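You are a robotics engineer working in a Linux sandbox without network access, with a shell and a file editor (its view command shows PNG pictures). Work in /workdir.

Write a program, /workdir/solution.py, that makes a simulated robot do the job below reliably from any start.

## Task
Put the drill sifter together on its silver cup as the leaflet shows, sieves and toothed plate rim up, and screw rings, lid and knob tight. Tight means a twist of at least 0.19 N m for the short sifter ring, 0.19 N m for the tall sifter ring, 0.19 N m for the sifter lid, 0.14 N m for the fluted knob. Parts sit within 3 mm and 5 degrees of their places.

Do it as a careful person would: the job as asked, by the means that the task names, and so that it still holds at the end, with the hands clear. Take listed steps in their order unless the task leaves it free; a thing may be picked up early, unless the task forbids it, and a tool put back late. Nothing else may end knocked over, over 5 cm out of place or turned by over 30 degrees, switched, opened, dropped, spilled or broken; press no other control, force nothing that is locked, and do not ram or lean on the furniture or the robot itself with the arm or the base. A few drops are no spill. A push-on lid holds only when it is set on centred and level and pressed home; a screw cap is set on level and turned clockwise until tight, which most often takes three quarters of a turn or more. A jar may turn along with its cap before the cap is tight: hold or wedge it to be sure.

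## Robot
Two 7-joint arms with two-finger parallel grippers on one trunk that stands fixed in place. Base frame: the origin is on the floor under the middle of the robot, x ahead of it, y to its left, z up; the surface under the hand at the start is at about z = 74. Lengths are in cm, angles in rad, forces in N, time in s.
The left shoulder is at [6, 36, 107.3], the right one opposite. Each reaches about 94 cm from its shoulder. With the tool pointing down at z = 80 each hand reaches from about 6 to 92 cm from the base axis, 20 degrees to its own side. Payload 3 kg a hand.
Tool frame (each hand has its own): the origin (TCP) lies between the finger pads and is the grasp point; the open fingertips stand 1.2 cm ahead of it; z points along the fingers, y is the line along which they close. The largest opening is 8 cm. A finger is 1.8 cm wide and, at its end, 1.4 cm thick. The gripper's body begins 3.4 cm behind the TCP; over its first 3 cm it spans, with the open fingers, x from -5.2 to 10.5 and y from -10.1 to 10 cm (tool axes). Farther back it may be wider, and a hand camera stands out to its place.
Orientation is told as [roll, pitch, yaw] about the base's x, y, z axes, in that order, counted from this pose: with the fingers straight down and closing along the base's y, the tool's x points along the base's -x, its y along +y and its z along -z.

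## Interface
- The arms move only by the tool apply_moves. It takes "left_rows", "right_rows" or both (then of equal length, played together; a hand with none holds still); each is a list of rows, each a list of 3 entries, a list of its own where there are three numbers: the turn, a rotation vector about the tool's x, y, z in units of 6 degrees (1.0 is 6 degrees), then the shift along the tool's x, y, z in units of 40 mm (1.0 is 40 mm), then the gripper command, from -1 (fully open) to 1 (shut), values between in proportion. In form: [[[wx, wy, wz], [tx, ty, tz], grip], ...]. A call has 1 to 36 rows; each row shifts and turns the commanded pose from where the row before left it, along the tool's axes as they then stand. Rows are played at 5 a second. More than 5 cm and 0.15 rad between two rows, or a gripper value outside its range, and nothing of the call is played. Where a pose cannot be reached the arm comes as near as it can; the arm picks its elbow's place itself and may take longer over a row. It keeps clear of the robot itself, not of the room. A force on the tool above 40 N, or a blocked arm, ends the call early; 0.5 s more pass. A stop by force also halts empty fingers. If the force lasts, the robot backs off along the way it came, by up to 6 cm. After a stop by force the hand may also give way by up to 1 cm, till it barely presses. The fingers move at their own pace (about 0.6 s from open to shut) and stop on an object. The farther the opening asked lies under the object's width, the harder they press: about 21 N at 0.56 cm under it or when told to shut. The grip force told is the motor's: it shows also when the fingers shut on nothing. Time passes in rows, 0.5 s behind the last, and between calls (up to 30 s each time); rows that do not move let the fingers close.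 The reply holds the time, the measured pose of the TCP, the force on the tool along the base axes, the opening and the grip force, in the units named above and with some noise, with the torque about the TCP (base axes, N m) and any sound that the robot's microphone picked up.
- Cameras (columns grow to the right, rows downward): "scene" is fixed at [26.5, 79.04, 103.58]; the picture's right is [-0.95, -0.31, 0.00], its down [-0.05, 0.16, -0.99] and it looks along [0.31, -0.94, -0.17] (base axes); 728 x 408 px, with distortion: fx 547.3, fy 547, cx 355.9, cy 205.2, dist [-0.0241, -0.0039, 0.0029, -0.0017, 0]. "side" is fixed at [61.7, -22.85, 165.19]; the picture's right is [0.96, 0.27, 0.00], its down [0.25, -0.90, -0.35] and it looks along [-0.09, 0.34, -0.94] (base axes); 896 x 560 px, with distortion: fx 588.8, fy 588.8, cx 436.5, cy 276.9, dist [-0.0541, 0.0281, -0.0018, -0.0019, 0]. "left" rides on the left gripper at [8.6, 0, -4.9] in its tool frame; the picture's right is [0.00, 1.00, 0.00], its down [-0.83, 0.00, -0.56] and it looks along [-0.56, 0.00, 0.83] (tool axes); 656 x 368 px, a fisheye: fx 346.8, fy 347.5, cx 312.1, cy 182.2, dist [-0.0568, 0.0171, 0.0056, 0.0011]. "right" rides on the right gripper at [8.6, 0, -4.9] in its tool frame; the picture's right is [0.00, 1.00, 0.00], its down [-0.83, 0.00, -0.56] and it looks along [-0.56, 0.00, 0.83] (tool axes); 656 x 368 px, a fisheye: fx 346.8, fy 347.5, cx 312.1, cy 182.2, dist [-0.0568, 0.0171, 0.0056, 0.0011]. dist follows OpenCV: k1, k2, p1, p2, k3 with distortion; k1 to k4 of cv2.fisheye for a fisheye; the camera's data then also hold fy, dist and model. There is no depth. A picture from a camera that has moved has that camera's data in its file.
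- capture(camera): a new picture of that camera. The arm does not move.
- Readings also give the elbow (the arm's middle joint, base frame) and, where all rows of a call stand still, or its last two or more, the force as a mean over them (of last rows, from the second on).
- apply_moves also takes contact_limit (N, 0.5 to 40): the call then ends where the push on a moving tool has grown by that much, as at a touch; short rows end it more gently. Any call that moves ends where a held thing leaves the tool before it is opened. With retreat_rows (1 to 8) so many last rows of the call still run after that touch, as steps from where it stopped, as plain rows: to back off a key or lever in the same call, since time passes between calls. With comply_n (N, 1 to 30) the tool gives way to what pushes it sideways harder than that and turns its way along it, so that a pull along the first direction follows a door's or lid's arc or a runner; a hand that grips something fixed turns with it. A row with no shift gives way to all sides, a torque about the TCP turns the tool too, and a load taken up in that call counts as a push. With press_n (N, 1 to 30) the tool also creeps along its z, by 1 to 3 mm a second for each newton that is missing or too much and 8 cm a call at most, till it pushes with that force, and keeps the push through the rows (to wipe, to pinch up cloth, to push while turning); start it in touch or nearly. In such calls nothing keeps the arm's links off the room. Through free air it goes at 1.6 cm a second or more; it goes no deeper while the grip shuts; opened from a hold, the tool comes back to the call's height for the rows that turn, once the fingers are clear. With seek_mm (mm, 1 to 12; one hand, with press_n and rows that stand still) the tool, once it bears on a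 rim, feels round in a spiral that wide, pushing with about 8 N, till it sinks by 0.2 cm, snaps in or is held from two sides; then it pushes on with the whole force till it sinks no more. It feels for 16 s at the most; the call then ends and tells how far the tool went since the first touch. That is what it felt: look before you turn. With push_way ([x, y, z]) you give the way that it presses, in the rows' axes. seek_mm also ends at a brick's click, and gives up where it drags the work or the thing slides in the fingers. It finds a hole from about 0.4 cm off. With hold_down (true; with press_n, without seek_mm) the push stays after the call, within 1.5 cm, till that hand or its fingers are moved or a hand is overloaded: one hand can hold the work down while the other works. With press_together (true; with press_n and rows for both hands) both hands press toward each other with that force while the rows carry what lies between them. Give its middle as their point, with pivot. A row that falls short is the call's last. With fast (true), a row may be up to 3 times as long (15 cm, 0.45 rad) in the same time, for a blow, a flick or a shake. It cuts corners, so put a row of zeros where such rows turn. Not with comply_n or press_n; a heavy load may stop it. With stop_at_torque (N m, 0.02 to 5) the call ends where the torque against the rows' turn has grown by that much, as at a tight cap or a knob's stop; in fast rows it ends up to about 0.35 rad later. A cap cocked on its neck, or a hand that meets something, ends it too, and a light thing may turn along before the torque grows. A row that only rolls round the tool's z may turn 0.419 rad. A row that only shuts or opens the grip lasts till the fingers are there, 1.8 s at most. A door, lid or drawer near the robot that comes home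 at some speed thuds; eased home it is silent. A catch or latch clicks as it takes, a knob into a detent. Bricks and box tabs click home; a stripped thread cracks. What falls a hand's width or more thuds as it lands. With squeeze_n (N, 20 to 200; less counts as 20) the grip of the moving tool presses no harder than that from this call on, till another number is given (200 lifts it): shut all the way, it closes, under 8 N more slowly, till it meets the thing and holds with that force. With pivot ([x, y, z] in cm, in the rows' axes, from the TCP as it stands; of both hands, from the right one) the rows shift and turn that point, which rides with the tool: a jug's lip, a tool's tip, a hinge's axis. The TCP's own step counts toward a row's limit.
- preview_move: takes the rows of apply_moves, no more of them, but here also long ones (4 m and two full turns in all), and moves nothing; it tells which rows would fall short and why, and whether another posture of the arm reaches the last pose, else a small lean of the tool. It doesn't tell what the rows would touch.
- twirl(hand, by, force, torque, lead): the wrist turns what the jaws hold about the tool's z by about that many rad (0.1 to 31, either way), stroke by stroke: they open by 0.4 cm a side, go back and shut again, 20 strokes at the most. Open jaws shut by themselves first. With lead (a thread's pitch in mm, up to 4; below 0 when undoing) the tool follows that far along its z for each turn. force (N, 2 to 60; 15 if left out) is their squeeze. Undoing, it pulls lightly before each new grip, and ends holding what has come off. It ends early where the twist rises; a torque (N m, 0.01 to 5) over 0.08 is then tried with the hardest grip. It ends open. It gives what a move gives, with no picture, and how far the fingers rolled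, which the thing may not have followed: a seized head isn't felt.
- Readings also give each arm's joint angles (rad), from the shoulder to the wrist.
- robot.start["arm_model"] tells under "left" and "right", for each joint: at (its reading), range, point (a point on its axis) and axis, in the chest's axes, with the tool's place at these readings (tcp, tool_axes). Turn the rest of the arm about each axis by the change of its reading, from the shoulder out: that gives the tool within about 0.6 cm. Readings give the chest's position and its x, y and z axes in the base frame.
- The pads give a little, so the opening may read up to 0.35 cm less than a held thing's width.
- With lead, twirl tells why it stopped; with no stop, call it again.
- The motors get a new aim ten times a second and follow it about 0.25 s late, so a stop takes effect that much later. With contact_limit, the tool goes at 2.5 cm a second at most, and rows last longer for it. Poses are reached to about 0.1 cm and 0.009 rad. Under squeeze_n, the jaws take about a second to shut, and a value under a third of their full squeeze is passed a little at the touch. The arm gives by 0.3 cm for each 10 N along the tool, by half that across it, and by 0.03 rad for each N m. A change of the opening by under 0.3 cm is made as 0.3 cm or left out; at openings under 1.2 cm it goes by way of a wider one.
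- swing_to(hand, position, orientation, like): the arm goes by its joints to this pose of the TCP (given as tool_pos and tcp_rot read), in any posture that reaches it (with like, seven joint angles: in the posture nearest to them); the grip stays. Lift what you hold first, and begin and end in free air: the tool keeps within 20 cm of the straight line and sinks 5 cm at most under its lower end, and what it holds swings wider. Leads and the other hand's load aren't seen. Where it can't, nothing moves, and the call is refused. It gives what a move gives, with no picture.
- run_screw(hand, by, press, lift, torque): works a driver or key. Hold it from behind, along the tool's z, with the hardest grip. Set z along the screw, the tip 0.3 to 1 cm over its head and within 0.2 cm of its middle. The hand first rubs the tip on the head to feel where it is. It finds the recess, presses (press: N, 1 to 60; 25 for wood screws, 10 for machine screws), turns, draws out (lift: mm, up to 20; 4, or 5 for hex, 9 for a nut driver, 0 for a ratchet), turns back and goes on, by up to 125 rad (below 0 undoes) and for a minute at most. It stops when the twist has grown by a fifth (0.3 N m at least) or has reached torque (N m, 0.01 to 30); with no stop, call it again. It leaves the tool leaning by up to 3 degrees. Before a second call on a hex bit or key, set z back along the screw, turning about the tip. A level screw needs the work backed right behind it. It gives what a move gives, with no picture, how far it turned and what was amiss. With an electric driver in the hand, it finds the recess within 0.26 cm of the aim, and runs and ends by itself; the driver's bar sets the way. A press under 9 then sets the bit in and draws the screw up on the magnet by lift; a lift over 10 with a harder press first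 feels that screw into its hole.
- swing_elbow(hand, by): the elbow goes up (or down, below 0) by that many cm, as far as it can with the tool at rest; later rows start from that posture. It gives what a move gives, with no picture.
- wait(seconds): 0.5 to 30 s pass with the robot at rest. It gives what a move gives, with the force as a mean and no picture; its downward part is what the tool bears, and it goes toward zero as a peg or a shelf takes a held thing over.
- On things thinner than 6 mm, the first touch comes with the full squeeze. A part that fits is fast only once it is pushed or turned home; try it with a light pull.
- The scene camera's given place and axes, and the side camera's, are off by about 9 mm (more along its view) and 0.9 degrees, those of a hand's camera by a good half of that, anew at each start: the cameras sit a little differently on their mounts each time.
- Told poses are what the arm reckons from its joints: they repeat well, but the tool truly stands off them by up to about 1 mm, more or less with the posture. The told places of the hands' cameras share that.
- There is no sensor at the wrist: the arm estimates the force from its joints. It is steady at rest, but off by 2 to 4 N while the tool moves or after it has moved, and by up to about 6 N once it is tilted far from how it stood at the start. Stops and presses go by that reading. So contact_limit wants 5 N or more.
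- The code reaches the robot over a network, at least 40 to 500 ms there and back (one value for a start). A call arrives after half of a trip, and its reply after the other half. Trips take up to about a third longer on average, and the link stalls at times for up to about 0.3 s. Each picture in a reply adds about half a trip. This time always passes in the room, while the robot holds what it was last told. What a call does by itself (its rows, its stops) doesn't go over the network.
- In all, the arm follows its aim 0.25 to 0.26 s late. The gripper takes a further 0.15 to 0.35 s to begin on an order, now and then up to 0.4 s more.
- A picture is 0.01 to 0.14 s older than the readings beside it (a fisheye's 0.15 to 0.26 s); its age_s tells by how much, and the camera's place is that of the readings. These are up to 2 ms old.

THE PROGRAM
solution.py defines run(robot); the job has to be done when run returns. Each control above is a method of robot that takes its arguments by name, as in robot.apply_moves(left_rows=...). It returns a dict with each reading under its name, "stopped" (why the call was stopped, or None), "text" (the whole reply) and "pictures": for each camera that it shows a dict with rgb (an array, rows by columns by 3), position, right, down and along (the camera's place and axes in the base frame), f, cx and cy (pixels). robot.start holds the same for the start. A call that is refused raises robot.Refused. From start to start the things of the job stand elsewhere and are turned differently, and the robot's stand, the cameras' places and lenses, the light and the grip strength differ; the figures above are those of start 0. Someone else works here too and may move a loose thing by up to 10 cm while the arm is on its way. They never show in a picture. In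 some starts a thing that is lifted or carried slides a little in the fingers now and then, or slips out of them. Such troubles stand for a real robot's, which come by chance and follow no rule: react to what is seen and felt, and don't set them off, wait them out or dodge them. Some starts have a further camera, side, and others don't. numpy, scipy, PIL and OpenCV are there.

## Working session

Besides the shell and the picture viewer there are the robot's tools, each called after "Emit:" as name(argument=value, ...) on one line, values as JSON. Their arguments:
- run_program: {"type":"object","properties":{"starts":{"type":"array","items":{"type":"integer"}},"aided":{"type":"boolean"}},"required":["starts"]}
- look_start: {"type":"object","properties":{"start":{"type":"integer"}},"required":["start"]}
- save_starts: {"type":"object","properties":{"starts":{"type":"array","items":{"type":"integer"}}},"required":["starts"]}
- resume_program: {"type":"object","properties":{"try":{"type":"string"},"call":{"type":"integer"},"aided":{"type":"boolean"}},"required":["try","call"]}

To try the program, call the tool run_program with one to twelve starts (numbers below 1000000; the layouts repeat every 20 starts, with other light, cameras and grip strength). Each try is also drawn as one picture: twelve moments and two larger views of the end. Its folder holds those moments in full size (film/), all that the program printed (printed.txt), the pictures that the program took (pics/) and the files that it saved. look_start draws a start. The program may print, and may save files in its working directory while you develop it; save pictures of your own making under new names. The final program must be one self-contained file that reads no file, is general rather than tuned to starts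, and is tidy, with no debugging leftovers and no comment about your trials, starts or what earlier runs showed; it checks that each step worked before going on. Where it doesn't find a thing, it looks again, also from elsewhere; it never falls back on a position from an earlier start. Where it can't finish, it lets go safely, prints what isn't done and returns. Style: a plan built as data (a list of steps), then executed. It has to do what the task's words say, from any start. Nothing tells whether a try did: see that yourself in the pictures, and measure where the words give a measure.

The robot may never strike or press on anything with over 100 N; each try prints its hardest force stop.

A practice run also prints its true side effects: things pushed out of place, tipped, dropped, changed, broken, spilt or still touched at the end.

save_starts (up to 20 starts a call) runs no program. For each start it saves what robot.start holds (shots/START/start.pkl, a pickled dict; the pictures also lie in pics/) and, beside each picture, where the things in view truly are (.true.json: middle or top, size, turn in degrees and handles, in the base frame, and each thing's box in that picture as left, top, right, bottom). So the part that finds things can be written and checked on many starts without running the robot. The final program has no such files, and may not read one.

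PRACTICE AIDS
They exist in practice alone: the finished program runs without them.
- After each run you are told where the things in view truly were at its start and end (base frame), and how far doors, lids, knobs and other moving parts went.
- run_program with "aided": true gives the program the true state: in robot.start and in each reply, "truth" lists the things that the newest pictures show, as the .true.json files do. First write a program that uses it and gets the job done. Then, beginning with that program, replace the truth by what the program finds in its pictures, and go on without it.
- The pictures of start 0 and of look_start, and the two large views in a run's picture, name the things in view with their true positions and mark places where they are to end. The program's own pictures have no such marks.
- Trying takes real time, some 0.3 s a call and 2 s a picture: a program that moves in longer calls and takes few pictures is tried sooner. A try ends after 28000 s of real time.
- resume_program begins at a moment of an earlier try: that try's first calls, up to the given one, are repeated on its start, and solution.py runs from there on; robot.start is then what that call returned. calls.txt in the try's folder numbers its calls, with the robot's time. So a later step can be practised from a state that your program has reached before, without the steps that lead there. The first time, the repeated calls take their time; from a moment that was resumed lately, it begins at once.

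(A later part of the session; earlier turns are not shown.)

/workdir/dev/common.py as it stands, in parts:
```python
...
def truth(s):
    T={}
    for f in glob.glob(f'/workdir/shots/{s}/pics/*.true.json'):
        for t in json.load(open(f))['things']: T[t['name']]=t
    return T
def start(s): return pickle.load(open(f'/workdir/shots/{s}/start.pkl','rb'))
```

View /workdir/view/a.png

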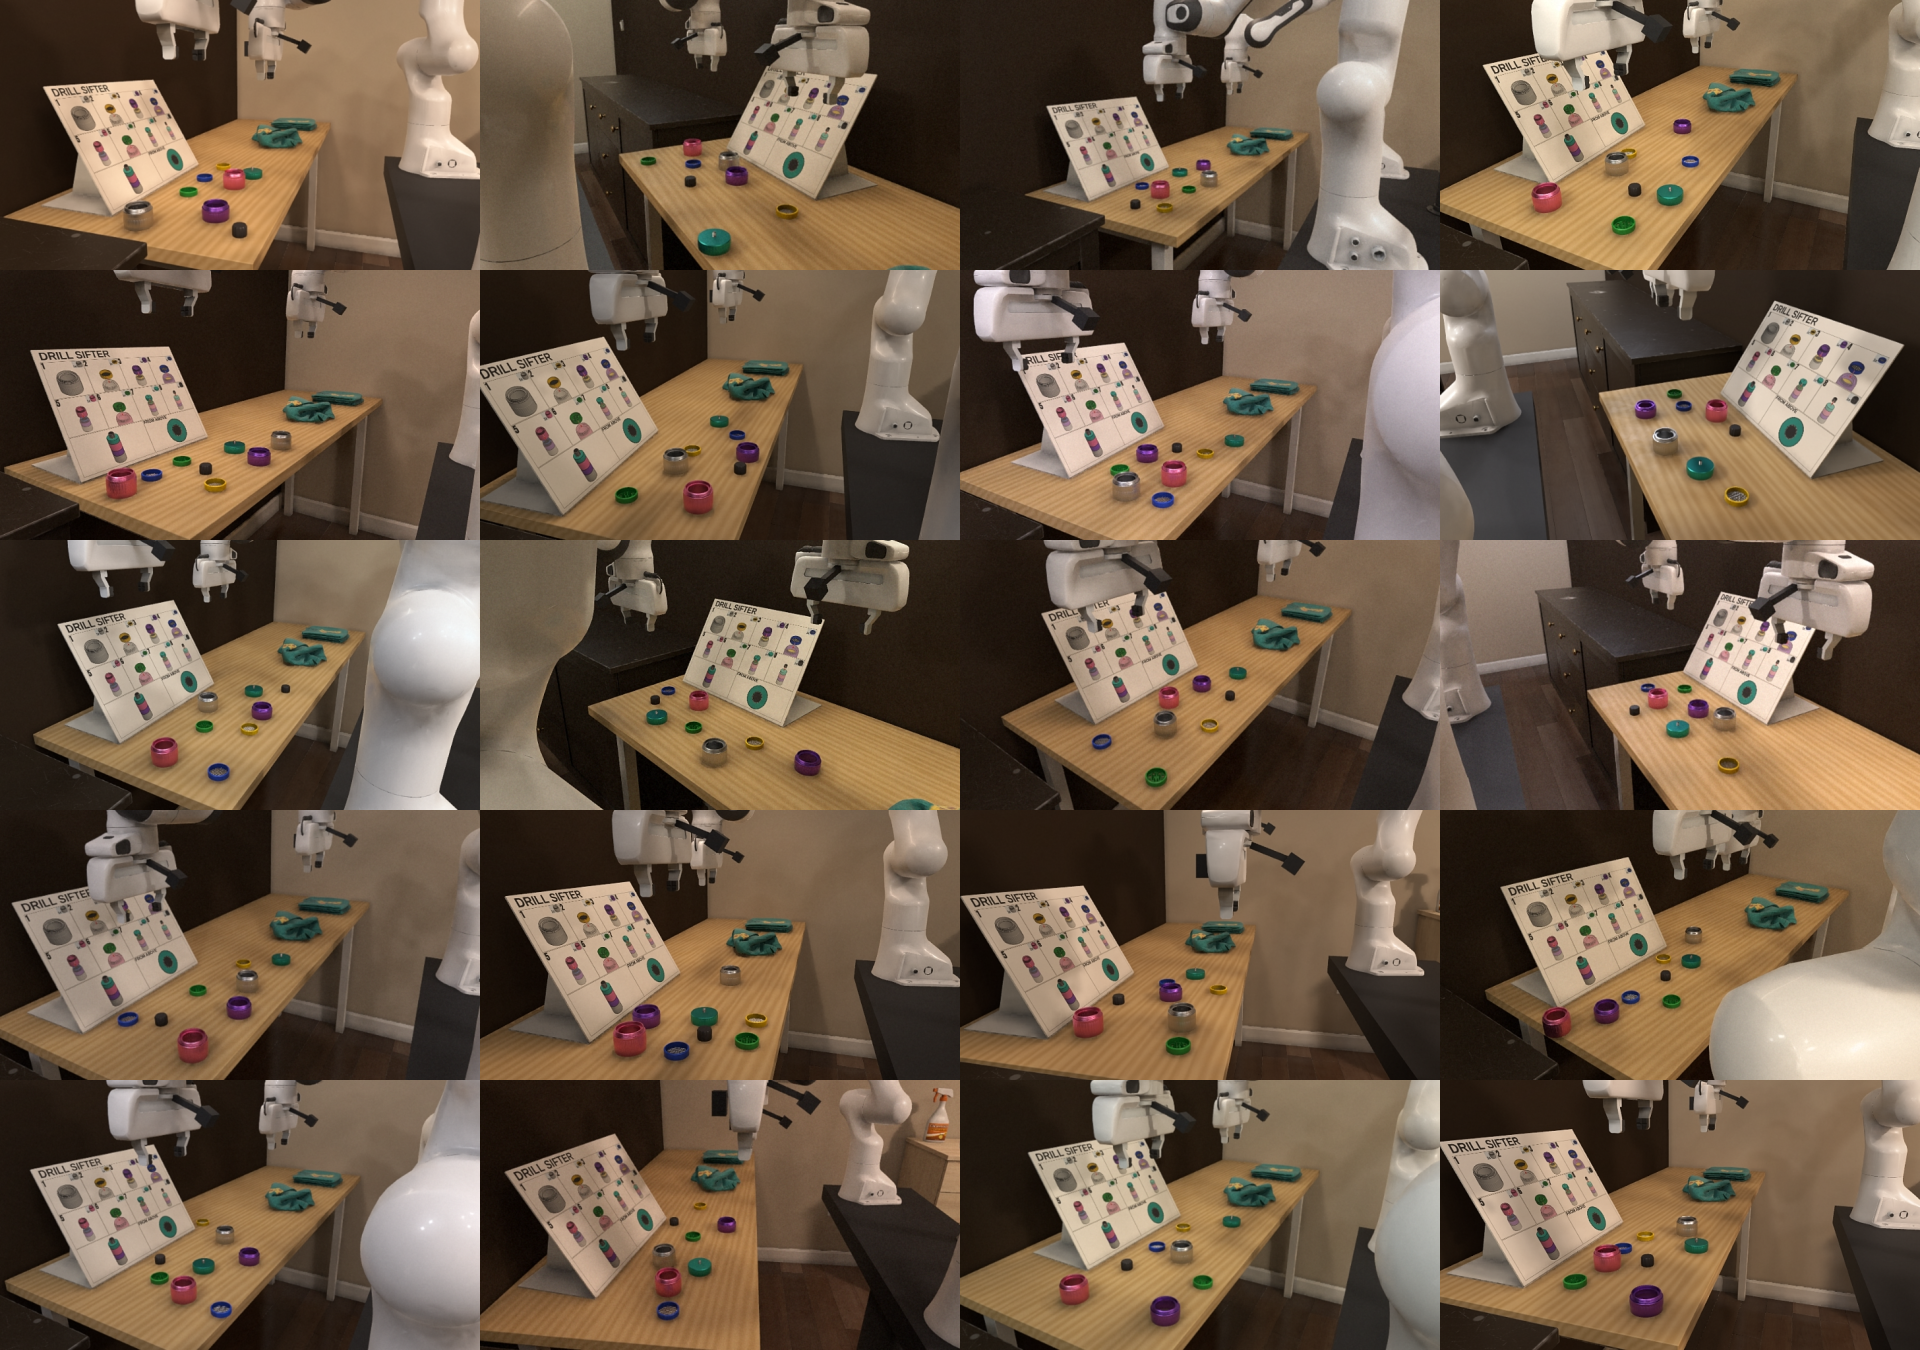

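```bash
cd /workdir; cat > dev/lib0.py <<'E'
import numpy as np, cv2, pickle, time
from scipy.spatial.transform import Rotation as Rot
R0 = np.diag([-1., 1., -1.])
def rot_of(rpy): return Rot.from_euler('xyz', rpy).as_matrix() @ R0
def rpy_of(R): return Rot.from_matrix(R @ R0).as_euler('xyz')
def down(yaw, pitch=0., roll=0.): return rot_of([roll, pitch, yaw])
class Rig:
    def __init__(s, robot):
        s.robot = robot; s.r = robot.start; s.grip = {'left': -1., 'right': -1.}; s.log=[]; s.truth={}
        s.note(robot.start)
    def note(s, r):
        s.r = {**s.r, **r}
        for t in (r.get('truth') or []): s.truth[t['name']] = t
        return r
    def pose(s, h): return np.array(s.r[h + '_tool_pos']), rot_of(s.r[h + '_tcp_rot'])
    def rows(s, p0, Ra, p1, Rb, grip, step=4., turn=.14, n=None):
        w = Rot.from_matrix(Ra.T @ Rb).as_rotvec()
        n = n or max(1, int(np.ceil(max(np.linalg.norm(p1 - p0) / step, np.linalg.norm(w) / turn))))
        out = []; R = Ra
        for i in range(n):
            out.append([(w / n / np.radians(6)).tolist(), (R.T @ (p1 - p0) / n / 4).tolist(), float(grip)])
            R = R @ Rot.from_rotvec(w / n).as_matrix()
        return out
    def play(s, h, rows, **k):
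        for i in range(0, len(rows), 36):
            r = s.note(s.robot.apply_moves(**{h + '_rows': rows[i:i + 36]}, **k))
            if r['stopped']: print('STOP', r['stopped']); break
        return r
    def go(s, h, p=None, R=None, grip=None, step=4., turn=.14, n=None, still=0, **k):
        p0, Ra = s.pose(h)
        p = p0 if p is None else np.array(p, float); R = Ra if R is None else R
        if grip is not None: s.grip[h] = grip
        rows = s.rows(p0, Ra, p, R, s.grip[h], step, turn, n) + [[[0,0,0],[0,0,0],s.grip[h]]]*still
        return s.play(h, rows, **k)
    def snap(s, cam, tag=None):
        r = s.note(s.robot.capture(camera=cam))
        s.log.append((tag, cam, r))
        return r['pictures'][cam]
    def save(s): pickle.dump(s.log, open('log.pkl', 'wb'))
E
cat > dev/e1.py <<'E'
def run(robot):
    g = Rig(robot)
    print(type(robot.start.get('truth')), [m for m in dir(robot) if not m.startswith('_')])
    t=time.time()
    r=g.go('left',[45,45,106],down(0)); print(r['text'], list(r), list(r['pictures']), time.time()-t)
    # leaflet
    for y in (-8,2,12):
        r=g.go('right',[66,y,104],down(0,-0.45)); print(r['right_tool_pos'],r['right_tcp_rot'],r['time'])
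        g.snap('right','leaf')
    r=g.go('right',[55,0,100],down(0))
    for n in ['fine sieve','coarse sieve','toothed plate','sifter lid','tall sifter ring','short sifter ring','fluted knob']:
        c=g.truth[n]['centre']
        r=g.go('right',[c[0],c[1],82.5],down(0),still=1); print(n,c,r['right_tool_pos'],r['right_tcp_rot'],r['time'],r['right_wrist_force'],r['right_moment'])
        g.snap('right',n)
        r=g.go('right',[c[0],c[1],86],down(0))
    r=g.go('right',[50,-15,100],down(0))
    c=g.truth['sifter cup']['centre']
    r=g.go('left',[c[0]-3,c[1],100],down(0))
    r=g.go('left',[c[0],c[1],83],down(0))
    g.snap('left','cup')
    print(g.log[-1][2]['text'])
    g.save()
E
cat dev/lib0.py dev/e1.py > solution.py
```

```text
(no output)
```

Emit:
run_program(starts=[0], aided=true)

```text
start 0: the program ran to its end; ended at 47 s after 33 calls; force stops 0; side effects: none; picture: runs/002_start0/film.png
truly, at the start (base frame, cm): sifter cup middle [65.1, 24.3, 76.0], turned -107.0 degrees; fine sieve middle [63.7, -18.4, 74.6], turned -90.0 degrees; coarse sieve middle [64.5, -6.3, 74.6], turned 76.0 degrees; toothed plate middle [63.6, 5.4, 74.6], turned -98.0 degrees; short sifter ring middle [52.1, 16.4, 75.5], turned -169.0 degrees; tall sifter ring middle [55.0, -3.3, 76.0], turned 52.0 degrees; sifter lid middle [53.0, -12.9, 75.4], turned -62.0 degrees; fluted knob middle [45.1, 22.2, 75.0], turned 129.0 degrees; leaflet middle [81.9, 1.8, 87.3], turned -90.0 degrees
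truly, at the end (base frame, cm): sifter cup middle [65.1, 24.3, 76.0], turned -107.0 degrees; fine sieve middle [63.7, -18.4, 74.6], turned -90.0 degrees; coarse sieve middle [64.5, -6.3, 74.6], turned 76.0 degrees; toothed plate middle [63.6, 5.4, 74.6], turned -98.0 degrees; short sifter ring middle [52.1, 16.4, 75.5], turned -169.0 degrees; tall sifter ring middle [55.0, -3.3, 76.0], turned 52.0 degrees; sifter lid middle [53.0, -12.9, 75.4], turned -62.0 degrees; fluted knob middle [45.1, 22.2, 75.0], turned 129.0 degrees; leaflet middle [81.9, 1.8, 87.3], turned -90.0 degrees
<class 'list'> ['Refused', 'start']
time: 1.8
left_tool_pos: [45.0, 45.01, 106.02]
left_tcp_rot: [0.0, -0.003, 0.002]
left_wrist_force: [-0.2, -0.6, -0.1]
left_moment: [0.11, -0.07, 0.0]
left_width: 7.99
left_grasp_force: 0.1
left_joint angles: [-0.093, -0.445, -0.127, 2.553, -0.063, 1.026, -0.175]
left_elbow: [-0.29, 36.5, 139.31]
right_tool_pos: [47.91, -7.8, 102.24]
right_tcp_rot: [0.0, 0.0, 0.0]
right_wrist_force: [0.2, 0.4, -0.6]
right_moment: [0.0, -0.01, -0.03]
right_width: 7.99
right_grasp_force: 0.0
right_joint angles: [0.511, -0.07, 0.08, 2.285, 0.007, 0.927, 0.588]
right_elbow: [10.89, -32.5, 139.41]
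left joints allow a turn about the tool's z of: [4.189, -3.142]
chest position: [0.0, -0.0, 107.3]
chest axes: [[1.0, 0.0001, -0.0001], [-0.0001, 1.0, 0.0001], [0.0001, -0.0001, 1.0]] ['stopped', 'text', 'time', 'left_tool_pos', 'left_tcp_rot', 'left_wrist_force', 'left_moment', 'left_width', 'left_grasp_force', 'left_joint angles', 'left_elbow', 'right_tool_pos', 'right_tcp_rot', 'right_wrist_force', 'right_moment', 'right_width', 'right_grasp_force', 'right_joint angles', 'right_elbow', "left joints allow a turn about the tool's z of", 'chest position', 'chest axes', 'truth', 'pictures'] [] 1.1143684387207031
[65.95, -7.97, 104.05] [0.004, -0.447, -0.005] 3.7
[66.0, 1.94, 103.93] [-0.005, -0.45, 0.004] 5.9
[66.02, 12.01, 103.97] [-0.005, -0.45, 0.004] 8.1
fine sieve [63.7, -18.4, 74.6] [63.76, -18.37, 82.45] [-0.002, 0.0, 0.002] 13.4 [-1.1, -0.5, -0.5] [0.14, -0.11, 0.0]
coarse sieve [64.5, -6.3, 74.6] [64.54, -6.22, 82.6] [0.005, 0.005, -0.002] 17.3 [-0.1, -0.4, -0.2] [0.13, -0.04, 0.05]
toothed plate [63.6, 5.4, 74.6] [63.51, 5.41, 82.37] [-0.004, 0.002, 0.007] 21.0 [0.3, -0.4, -0.9] [0.0, -0.1, 0.06]
sifter lid [53.0, -12.9, 75.4] [53.05, -12.96, 82.57] [0.0, -0.002, -0.002] 25.2 [0.4, 1.5, -1.5] [-0.17, -0.01, 0.05]
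tall sifter ring [55.0, -3.3, 76.0] [55.07, -3.24, 82.53] [0.0, 0.0, 0.005] 28.7 [-0.3, -1.6, -0.7] [0.15, -0.05, 0.08]
short sifter ring [52.1, 16.4, 75.5] [52.08, 16.39, 82.53] [-0.002, -0.005, 0.004] 33.0 [0.2, -0.2, -1.9] [-0.05, 0.02, 0.03]
fluted knob [45.1, 22.2, 75.0] [45.06, 22.18, 82.45] [-0.002, -0.009, 0.007] 36.5 [1.0, 0.2, -1.0] [-0.03, 0.03, 0.09]
taken
```

```bash
cd /workdir; ls -R runs | head -60; cat runs/002_start0/calls.txt | head; python3 -c "
import pickle,cv2,numpy as np
L=pickle.load(open('runs/002_start0/log.pkl','rb'))
ims=[r['pictures'][c]['rgb'] for t,c,r in L]
a=[cv2.resize(np.rot90(im,2).copy(),None,fx=2,fy=2,interpolation=cv2.INTER_CUBIC) for im in ims[:3:2]]
cv2.imwrite('view/a.png',np.vstack(a)[...,::-1])
b=[cv2.resize(im[100:330,200:430],None,fx=2,fy=2,interpolation=cv2.INTER_CUBIC) for im in ims[3:]]
cv2.imwrite('view/b.png',np.vstack([np.hstack(b[:4]),np.hstack(b[4:])])[...,::-1])
print(L[3][2]['truth'])
"
```

```text
runs:
002_start0

runs/002_start0:
calls.txt
film
film.png
log.pkl
pics
printed.txt
solution.py

runs/002_start0/film:
00_0s.png
01_6s.png
02_6s.png
03_11s.png
04_17s.png
05_23s.png
06_23s.png
07_29s.png
08_35s.png
09_42s.png
10_42s.png
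11_47s.png

runs/002_start0/pics:
000_left.json
000_left.png
000_right.json
000_right.png
000_scene.json
000_scene.png
000_side.json
000_side.png
003_right.json
003_right.png
006_right.json
006_right.png
008_right.json
008_right.png
012_right.json
012_right.png
016_right.json
016_right.png
019_right.json
019_right.png
023_right.json
023_right.png
027_right.json
027_right.png
030_right.json
030_right.png
034_right.json
034_right.png
040_left.json
040_left.png
1 1.8 s apply_moves
2 3.7 s apply_moves
3 4.1 s capture
4 5.9 s apply_moves
5 6.3 s capture
6 8.1 s apply_moves
7 8.5 s capture
8 10.9 s apply_moves
9 13.4 s apply_moves
10 13.8 s capture
[{'name': 'sifter cup', 'centre': [65.1, 24.3, 76.0], 'size': [5.6, 5.6, 4.1], 'yaw': -107.0, 'tilt': 0, 'foot_top_z': [74.0, 78.1]}, {'name': 'fine sieve', 'centre': [63.7, -18.4, 74.6], 'size': [4.4, 4.4, 1.2], 'yaw': -90.0, 'tilt': 0, 'foot_top_z': [74.0, 75.2]}, {'name': 'coarse sieve', 'centre': [64.5, -6.3, 74.6], 'size': [4.4, 4.4, 1.2], 'yaw': 76.0, 'tilt': 0, 'foot_top_z': [74.0, 75.2]}, {'name': 'toothed plate', 'centre': [63.6, 5.4, 74.6], 'size': [4.4, 4.4, 1.2], 'yaw': -98.0, 'tilt': 0, 'foot_top_z': [74.0, 75.2]}, {'name': 'short sifter ring', 'centre': [52.1, 16.4, 75.5], 'size': [5.6, 5.6, 3.1], 'yaw': -169.0, 'tilt': 0, 'foot_top_z': [74.0, 77.1]}, {'name': 'tall sifter ring', 'centre': [55.0, -3.3, 76.0], 'size': [5.6, 5.6, 4.1], 'yaw': 52.0, 'tilt': 0, 'foot_top_z': [74.0, 78.1]}, {'name': 'sifter lid', 'centre': [53.0, -12.9, 75.4], 'size': [5.6, 5.6, 2.8], 'yaw': -62.0, 'tilt': 0, 'foot_top_z': [74.0, 76.8]}, {'name': 'fluted knob', 'centre': [45.1, 22.2, 75.0], 'size': [2.8, 2.8, 2.0], 'yaw': 129.0, 'tilt': 0, 'foot_top_z': [74.0, 76.0]}, {'name': 'leaflet', 'centre': [81.9, 1.8, 87.3], 'size': [42.0, 19.3, 26.5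], 'yaw': -90.0, 'tilt': 0, 'foot_top_z': [74.0, 100.5]}, {'name': 'teal t-shirt', 'centre': [57.6, -61.0, 76.4], 'corners': [[67.1, -67.8, 74.2], [58.3, -48.8, 76.7], [48.5, -51.9, 75.2], [55.4, -71.4, 75.1]], 'top_z': 80.8, 'own_corners': [[56.9, -58.0, 74.1], [55.7, -60.2, 74.1], [59.9, -65.9, 74.1], [49.6, -59.4, 74.7]], 'lies_open': 0.23, 'neck': [63.7, -60.9, 75.0]}]
```

View /workdir/view/a.png

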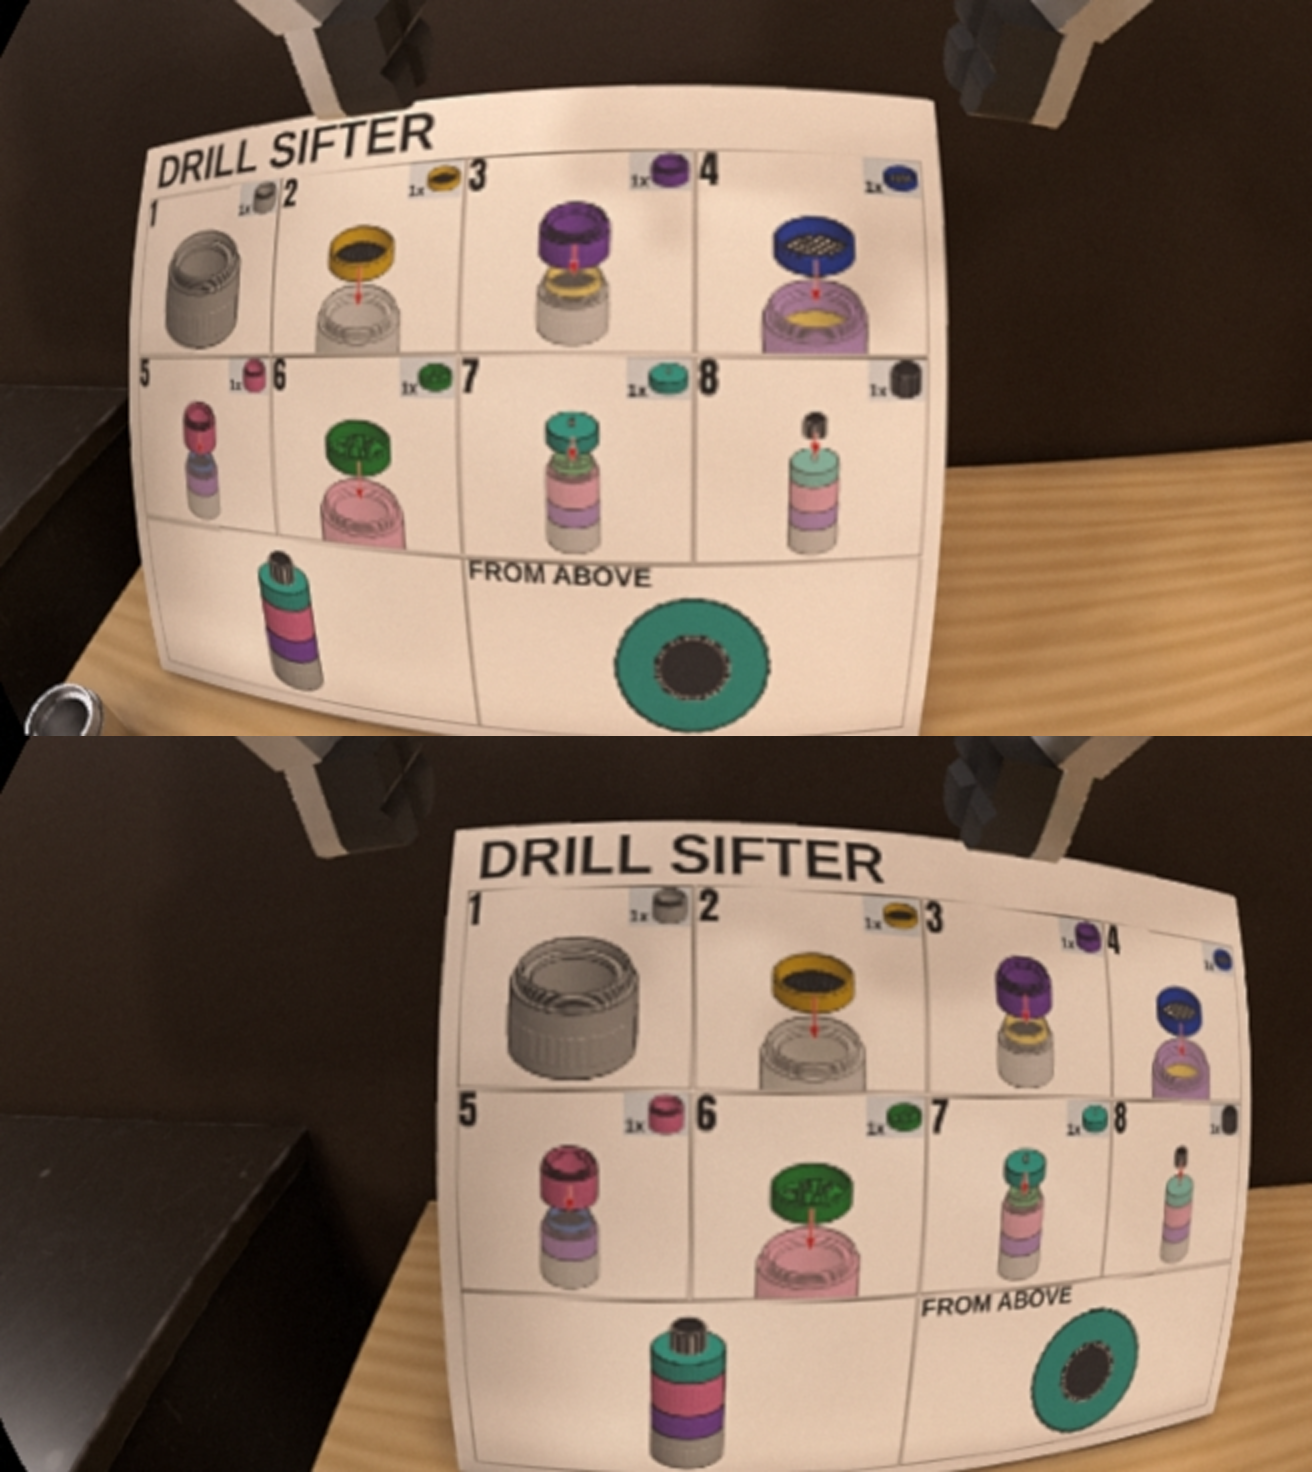

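View /workdir/view/b.png

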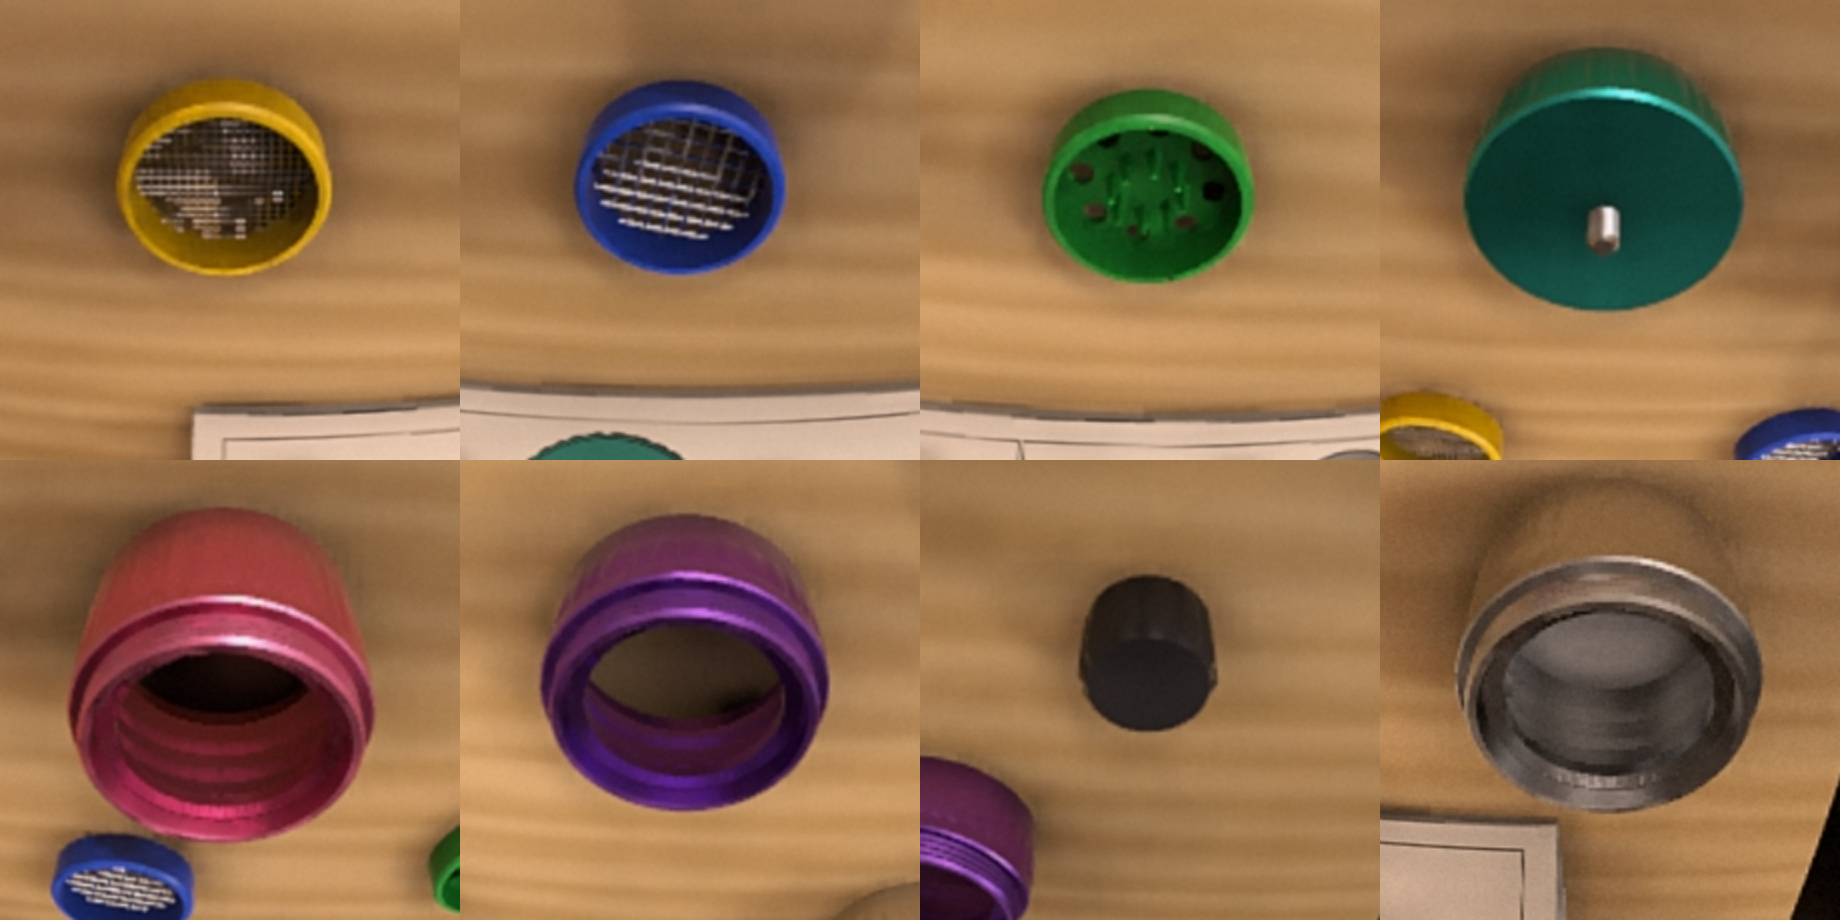

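```bash
cd /workdir; cat >> dev/lib0.py <<'E'
def show(g, h, tag, *names):
    r = g.r
    print(f"{tag:10s} t={r['time']} p={r[h+'_tool_pos']} r={r[h+'_tcp_rot']} F={r[h+'_wrist_force']} M={r[h+'_moment']} w={r[h+'_width']} gf={r[h+'_grasp_force']}",
          *[f"| {n[:6]} {g.truth[n]['centre']} y{g.truth[n]['yaw']} t{g.truth[n]['tilt']} {g.truth[n]['foot_top_z']}" for n in names])
def extra(r):
    keys=('time','left_','right_','chest','left joints','right joints')
    print('   >>', [l for l in r['text'].split('\n') if not l.startswith(keys)], r['stopped'])
def opening(w): return 1 - w / 4
E
cat > dev/e2.py <<'E'
def run(robot):
    g = Rig(robot); h='right'
    g.go('left',[45,45,106],down(0))
    cup='sifter cup'
    n='fine sieve'; c=g.truth[n]['centre']
    g.go(h,[c[0],c[1],84],down(0),grip=opening(6))
    g.go(h,[c[0],c[1],75.9],down(0),step=2,still=1); show(g,h,'at',n)
    g.go(h,grip=1,still=2,squeeze_n=20); show(g,h,'grip',n)
    g.go(h,[c[0],c[1],83],down(0),step=2,still=1); show(g,h,'up',n)
    g.snap(h,'held')
    k=g.truth[cup]['centre']
    g.go(h,[k[0],k[1],83],down(0),step=2,still=1); show(g,h,'over',n,cup)
    g.go(h,[k[0],k[1],80.3],down(0),step=2,still=3); show(g,h,'over',n,cup)
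    g.snap(h,'over')
    r=g.go(h,[k[0],k[1],78.5],down(0),step=.1,contact_limit=5); show(g,h,'down',n,cup); extra(r)
    r=g.note(robot.wait(seconds=1)); show(g,h,'wait',n,cup); extra(r)
    g.go(h,grip=opening(6),still=1); show(g,h,'open',n,cup)
    g.go(h,[k[0],k[1],84],down(0),step=2,still=1); 
    g.snap(h,'placed'); show(g,h,'up',n,cup)
    n='short sifter ring'; c=g.truth[n]['centre']
    g.go(h,[c[0],c[1],84],down(0),grip=-1)
    g.go(h,[c[0],c[1],75.9],down(0),step=2,still=1); show(g,h,'at',n)
    g.go(h,grip=1,still=2,squeeze_n=40); show(g,h,'grip',n)
    g.go(h,[c[0],c[1],83],down(0),step=2,still=1); show(g,h,'up',n)
    g.snap(h,'held')
    k=g.truth[cup]['centre']
    g.go(h,[k[0],k[1],83],down(0),step=2,still=1); show(g,h,'over',n,cup)
    g.go(h,[k[0],k[1],81.2],down(0),step=2,still=3); show(g,h,'over',n,cup)
    g.snap(h,'over')
    r=g.go(h,[k[0],k[1],78.5],down(0),step=.1,contact_limit=5); show(g,h,'down',n,cup); extra(r)
    r=g.note(robot.wait(seconds=1)); show(g,h,'wait',n,cup); extra(r)
    g.snap(h,'on')
    for i in range(8):
        r=g.play(h,[[[0,0,1.0],[0,0,0],1]]*3+[[[0,0,0],[0,0,0],1]]*2,press_n=8); show(g,h,'turn',n,cup); extra(r)
    g.snap(h,'on')
    g.save()
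E
cat dev/lib0.py dev/e2.py > solution.py
```

```text
(no output)
```

Emit:
run_program(starts=[5], aided=true)

```text
start 5: the program ran to its end; ended at 49 s after 34 calls; force stops 0; side effects: sifter low is still touched; picture: runs/003_start5/film.png
truly, at the start (base frame, cm): sifter cup middle [53.9, 5.6, 76.0], turned 112.0 degrees; fine sieve middle [53.3, -3.4, 74.6], turned 117.0 degrees; coarse sieve middle [45.0, -16.4, 74.6], turned 63.0 degrees; toothed plate middle [58.4, 19.6, 74.6], turned -140.0 degrees; short sifter ring middle [39.5, -4.8, 75.5], turned 74.0 degrees; tall sifter ring middle [44.0, 17.9, 76.0], turned -143.0 degrees; sifter lid middle [52.5, -24.3, 75.4], turned 173.0 degrees; fluted knob middle [39.5, 2.7, 75.0], turned -51.0 degrees; leaflet middle [76.3, 8.0, 87.3], turned -88.0 degrees; teal t-shirt middle [52.6, -61.0, 76.4], its own corners (two of the hem, then the upper outer ends) [[51.9, -58.0, 74.1], [50.7, -60.2, 74.1], [54.9, -65.9, 74.1], [44.6, -59.4, 74.7]], the middle of its top edge [58.7, -60.9, 75.0], 23% lying open
truly, at the end (base frame, cm): sifter cup middle [53.9, 5.5, 76.1], turned 96.0 degrees; fine sieve middle [54.0, 5.5, 78.2], turned 101.0 degrees; coarse sieve middle [45.0, -16.4, 74.6], turned 63.0 degrees; toothed plate middle [58.4, 19.6, 74.6], turned -140.0 degrees; short sifter ring middle [54.0, 5.5, 79.5], turned -45.0 degrees; tall sifter ring middle [44.0, 17.9, 76.0], turned -143.0 degrees; sifter lid middle [52.5, -24.3, 75.4], turned 173.0 degrees; fluted knob middle [39.5, 2.7, 75.0], turned -51.0 degrees; leaflet middle [76.3, 8.0, 87.3], turned -88.0 degrees
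ed; the commanded pose now lies on the row's line, as far along as the tool got
wait       t=37.7 p=[54.0, 5.59, 79.93] r=[-0.004, -0.002, -0.001] F=[-0.4, -0.7, 0.5] M=[0.13, -0.07, -0.11] w=5.58 gf=21.7 | short  [54.0, 5.6, 79.6] y73.0 t1 [78.0, 81.2] | sifter [53.9, 5.6, 76.1] y112.0 t1 [74.0, 78.2]
   >> [] None
turn       t=39.4 p=[53.96, 5.75, 79.88] r=[0.0, -0.007, -0.312] F=[-1.2, 0.9, 7.6] M=[0.32, -0.34, 0.04] w=5.58 gf=22.1 | short  [54.0, 5.7, 79.6] y55.0 t1 [78.0, 81.2] | sifter [53.9, 5.7, 76.1] y106.0 t1 [74.0, 78.2]
   >> [] None
turn       t=41.0 p=[53.95, 5.77, 79.86] r=[-0.002, -0.007, -0.63] F=[-1.0, 3.0, 6.7] M=[-0.02, -0.27, 0.02] w=5.58 gf=22.0 | short  [54.0, 5.7, 79.6] y37.0 t0 [78.0, 81.1] | sifter [53.9, 5.7, 76.1] y106.0 t0 [74.0, 78.1]
   >> [] None
turn       t=42.5 p=[54.01, 5.74, 79.84] r=[-0.002, -0.007, -0.943] F=[-0.6, 1.2, 8.5] M=[-0.15, -0.06, -0.12] w=5.58 gf=22.1 | short  [54.0, 5.7, 79.5] y19.0 t0 [78.0, 81.1] | sifter [54.0, 5.7, 76.1] y104.0 t0 [74.0, 78.1]
   >> [] None
turn       t=44.1 p=[54.09, 5.6, 79.82] r=[-0.002, -0.007, -1.255] F=[1.4, 0.0, 5.8] M=[-0.16, 0.0, -0.08] w=5.58 gf=22.6 | short  [54.1, 5.5, 79.5] y1.0 t0 [78.0, 81.1] | sifter [54.1, 5.5, 76.1] y100.0 t0 [74.0, 78.1]
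   >> [] None
turn       t=45.7 p=[54.09, 5.61, 79.82] r=[-0.002, -0.003, -1.573] F=[0.1, -1.3, 10.6] M=[0.02, -0.02, -0.21] w=5.58 gf=21.9 | short  [54.0, 5.5, 79.5] y-17.0 t0 [78.0, 81.1] | sifter [54.0, 5.5, 76.0] y100.0 t0 [74.0, 78.1]
   >> [] None
turn       t=47.3 p=[54.0, 5.56, 79.81] r=[-0.003, -0.002, -1.889] F=[0.4, -1.2, 7.1] M=[0.09, 0.06, -0.27] w=5.58 gf=21.9 | short  [53.9, 5.4, 79.5] y-35.0 t0 [78.0, 81.1] | sifter [53.9, 5.4, 76.0] y99.0 t0 [74.0, 78.1]
   >> [] None
turn       t=48.3 p=[54.0, 5.56, 79.75] r=[-0.003, 0.0, -2.058] F=[0.6, -1.7, 2.2] M=[0.09, 0.0, -0.19] w=5.56 gf=21.8 | short  [54.0, 5.4, 79.5] y-45.0 t0 [78.0, 81.1] | sifter [54.0, 5.4, 76.1] y96.0 t0 [74.0, 78.1]
   >> ['right hand out of reach, approached as far as the arm can: row 2 (row 2: joint 7 at its end (1 is at the shoulder); short by 0.0 cm and 0.035 rad)'] None
turn       t=49.1 p=[54.0, 5.56, 79.75] r=[-0.005, 0.0, -2.058] F=[-0.4, -1.2, 2.4] M=[0.12, -0.05, -0.2] w=5.56 gf=22.0 | short  [54.0, 5.4, 79.5] y-44.0 t0 [78.0, 81.1] | sifter [54.0, 5.4, 76.1] y96.0 t0 [74.0, 78.1]
   >> ['right hand out of reach, approached as far as the arm can: row 1 (row 1: joint 7 at its end (1 is at the shoulder); short by 0.0 cm and 0.105 rad)'] None
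```

```bash
cd /workdir; head -22 runs/003_start5/printed.txt; python3 -c "
import pickle,cv2,numpy as np
L=pickle.load(open('runs/003_start5/log.pkl','rb'))
ims=[r['pictures'][c]['rgb'] for t,c,r in L]
b=[im[68:368,90:540] for im in ims[:6]]
cv2.imwrite('view/b.png',np.vstack([np.hstack(b[:3]),np.hstack(b[3:])])[...,::-1])
"
```

```text
at         t=6.6 p=[53.3, -3.33, 75.9] r=[0.0, -0.002, 0.002] F=[-1.1, -1.2, 0.0] M=[0.29, -0.21, -0.12] w=6.0 gf=0.2 | fine s [53.3, -3.4, 74.6] y117.0 t0 [74.0, 75.2]
grip       t=8.7 p=[53.3, -3.33, 75.91] r=[0.0, -0.002, 0.002] F=[-1.0, -1.2, 0.0] M=[0.29, -0.21, -0.12] w=4.28 gf=22.8 | fine s [53.3, -3.3, 74.6] y117.0 t0 [74.0, 75.2]
up         t=10.2 p=[53.32, -3.5, 82.95] r=[0.0, -0.002, 0.0] F=[0.0, 0.7, -1.3] M=[0.02, 0.06, -0.29] w=4.28 gf=21.3 | fine s [53.3, -3.5, 81.6] y117.0 t0 [81.0, 82.2]
over       t=12.2 p=[53.93, 5.66, 83.03] r=[0.005, 0.003, 0.0] F=[0.1, -0.8, -0.2] M=[0.17, -0.12, -0.2] w=4.28 gf=22.3 | fine s [53.9, 5.7, 81.7] y117.0 t0 [81.1, 82.3] | sifter [53.9, 5.6, 76.0] y112.0 t0 [74.0, 78.1]
over       t=13.8 p=[53.96, 5.6, 80.32] r=[-0.002, 0.0, -0.002] F=[-0.9, 0.4, -2.5] M=[0.12, -0.04, 0.02] w=4.28 gf=21.6 | fine s [54.0, 5.6, 79.0] y117.0 t0 [78.4, 79.6] | sifter [53.9, 5.6, 76.0] y112.0 t0 [74.0, 78.1]
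STOP stopped in row 10 (right hand): the force on the tool changed by as much as was asked; the commanded pose now lies on the row's line, as far along as the tool got
down       t=16.5 p=[53.93, 5.58, 79.51] r=[-0.002, 0.0, -0.002] F=[-0.3, -0.3, 0.2] M=[0.16, -0.01, 0.0] w=4.28 gf=21.9 | fine s [53.9, 5.6, 78.2] y117.0 t0 [77.6, 78.8] | sifter [53.9, 5.6, 76.0] y112.0 t0 [74.0, 78.1]
   >> ["stopped in row 10 (right hand): the force on the tool changed by as much as was asked; the commanded pose now lies on the row's line, as far along as the tool got"] stopped in row 10 (right hand): the force on the tool changed by as much as was asked; the commanded pose now lies on the row's line, as far along as the tool got
wait       t=18.1 p=[53.93, 5.59, 79.51] r=[-0.002, 0.0, -0.002] F=[-0.3, -0.3, 0.2] M=[0.15, -0.01, 0.0] w=4.28 gf=21.9 | fine s [53.9, 5.6, 78.2] y117.0 t0 [77.6, 78.8] | sifter [53.9, 5.6, 76.0] y112.0 t0 [74.0, 78.1]
   >> [] None
open       t=19.4 p=[53.93, 5.59, 79.52] r=[-0.002, 0.0, -0.002] F=[-0.2, -0.3, 0.3] M=[0.16, 0.01, 0.0] w=5.98 gf=0.1 | fine s [53.9, 5.6, 78.2] y117.0 t0 [77.6, 78.8] | sifter [53.9, 5.6, 76.0] y112.0 t0 [74.0, 78.1]
up         t=20.8 p=[53.91, 5.59, 84.04] r=[-0.002, 0.0, -0.002] F=[-0.5, -0.2, -0.5] M=[0.07, -0.16, -0.16] w=5.98 gf=0.0 | fine s [53.9, 5.6, 78.2] y117.0 t0 [77.6, 78.8] | sifter [53.9, 5.6, 76.0] y112.0 t0 [74.0, 78.1]
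at         t=24.3 p=[39.45, -4.81, 75.83] r=[-0.003, 0.003, 0.009] F=[0.4, -0.9, -1.0] M=[0.07, -0.11, -0.14] w=7.98 gf=0.0 | short  [39.5, -4.8, 75.5] y74.0 t0 [74.0, 77.1]
grip       t=26.4 p=[39.44, -4.81, 75.83] r=[-0.003, 0.003, 0.009] F=[0.5, -0.9, -1.1] M=[0.06, -0.1, -0.14] w=5.56 gf=22.3 | short  [39.5, -4.8, 75.6] y74.0 t0 [74.0, 77.1]
up         t=28.0 p=[39.55, -4.81, 83.0] r=[-0.002, 0.002, 0.0] F=[-0.2, 0.6, -0.5] M=[0.11, -0.02, -0.11] w=5.56 gf=22.2 | short  [39.6, -4.8, 82.7] y73.0 t0 [81.2, 84.3]
over       t=30.8 p=[53.85, 5.59, 83.03] r=[0.005, -0.002, -0.002] F=[0.0, 0.3, -1.7] M=[-0.02, 0.0, -0.32] w=5.56 gf=21.9 | short  [53.9, 5.6, 82.7] y73.0 t1 [81.2, 84.3] | sifter [53.9, 5.6, 76.0] y112.0 t0 [74.0, 78.1]
over       t=32.2 p=[53.95, 5.54, 81.16] r=[0.004, 0.003, -0.002] F=[-1.2, 0.3, -0.5] M=[0.06, 0.05, -0.07] w=5.56 gf=21.9 | short  [54.0, 5.6, 80.9] y73.0 t0 [79.3, 82.4] | sifter [53.9, 5.6, 76.0] y112.0 t0 [74.0, 78.1]
STOP stopped in row 16 (right hand): the force on the tool changed by as much as was asked; the commanded pose now lies on the row's line, as far along as the tool got
down       t=36.1 p=[54.0, 5.59, 79.93] r=[-0.004, -0.002, -0.001] F=[-0.4, -0.7, 0.3] M=[0.13, -0.06, -0.1] w=5.58 gf=21.9 | short  [54.0, 5.6, 79.6] y73.0 t1 [78.0, 81.2] | sifter [53.9, 5.6, 76.1] y112.0 t1 [74.0, 78.2]
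   >> ["stopped in row 16 (right hand): the force on the tool changed by as much as was asked; the commanded pose now lies on the row's line, as far along as the tool got"] stopped in row 16 (right hand): the force on the tool changed by as much as was asked; the commanded pose now lies on the row's line, as far along as the tool got
wait       t=37.7 p=[54.0, 5.59, 79.93] r=[-0.004, -0.002, -0.001] F=[-0.4, -0.7, 0.5] M=[0.13, -0.07, -0.11] w=5.58 gf=21.7 | short  [54.0, 5.6, 79.6] y73.0 t1 [78.0, 81.2] | sifter [53.9, 5.6, 76.1] y112.0 t1 [74.0, 78.2]
   >> [] None
```

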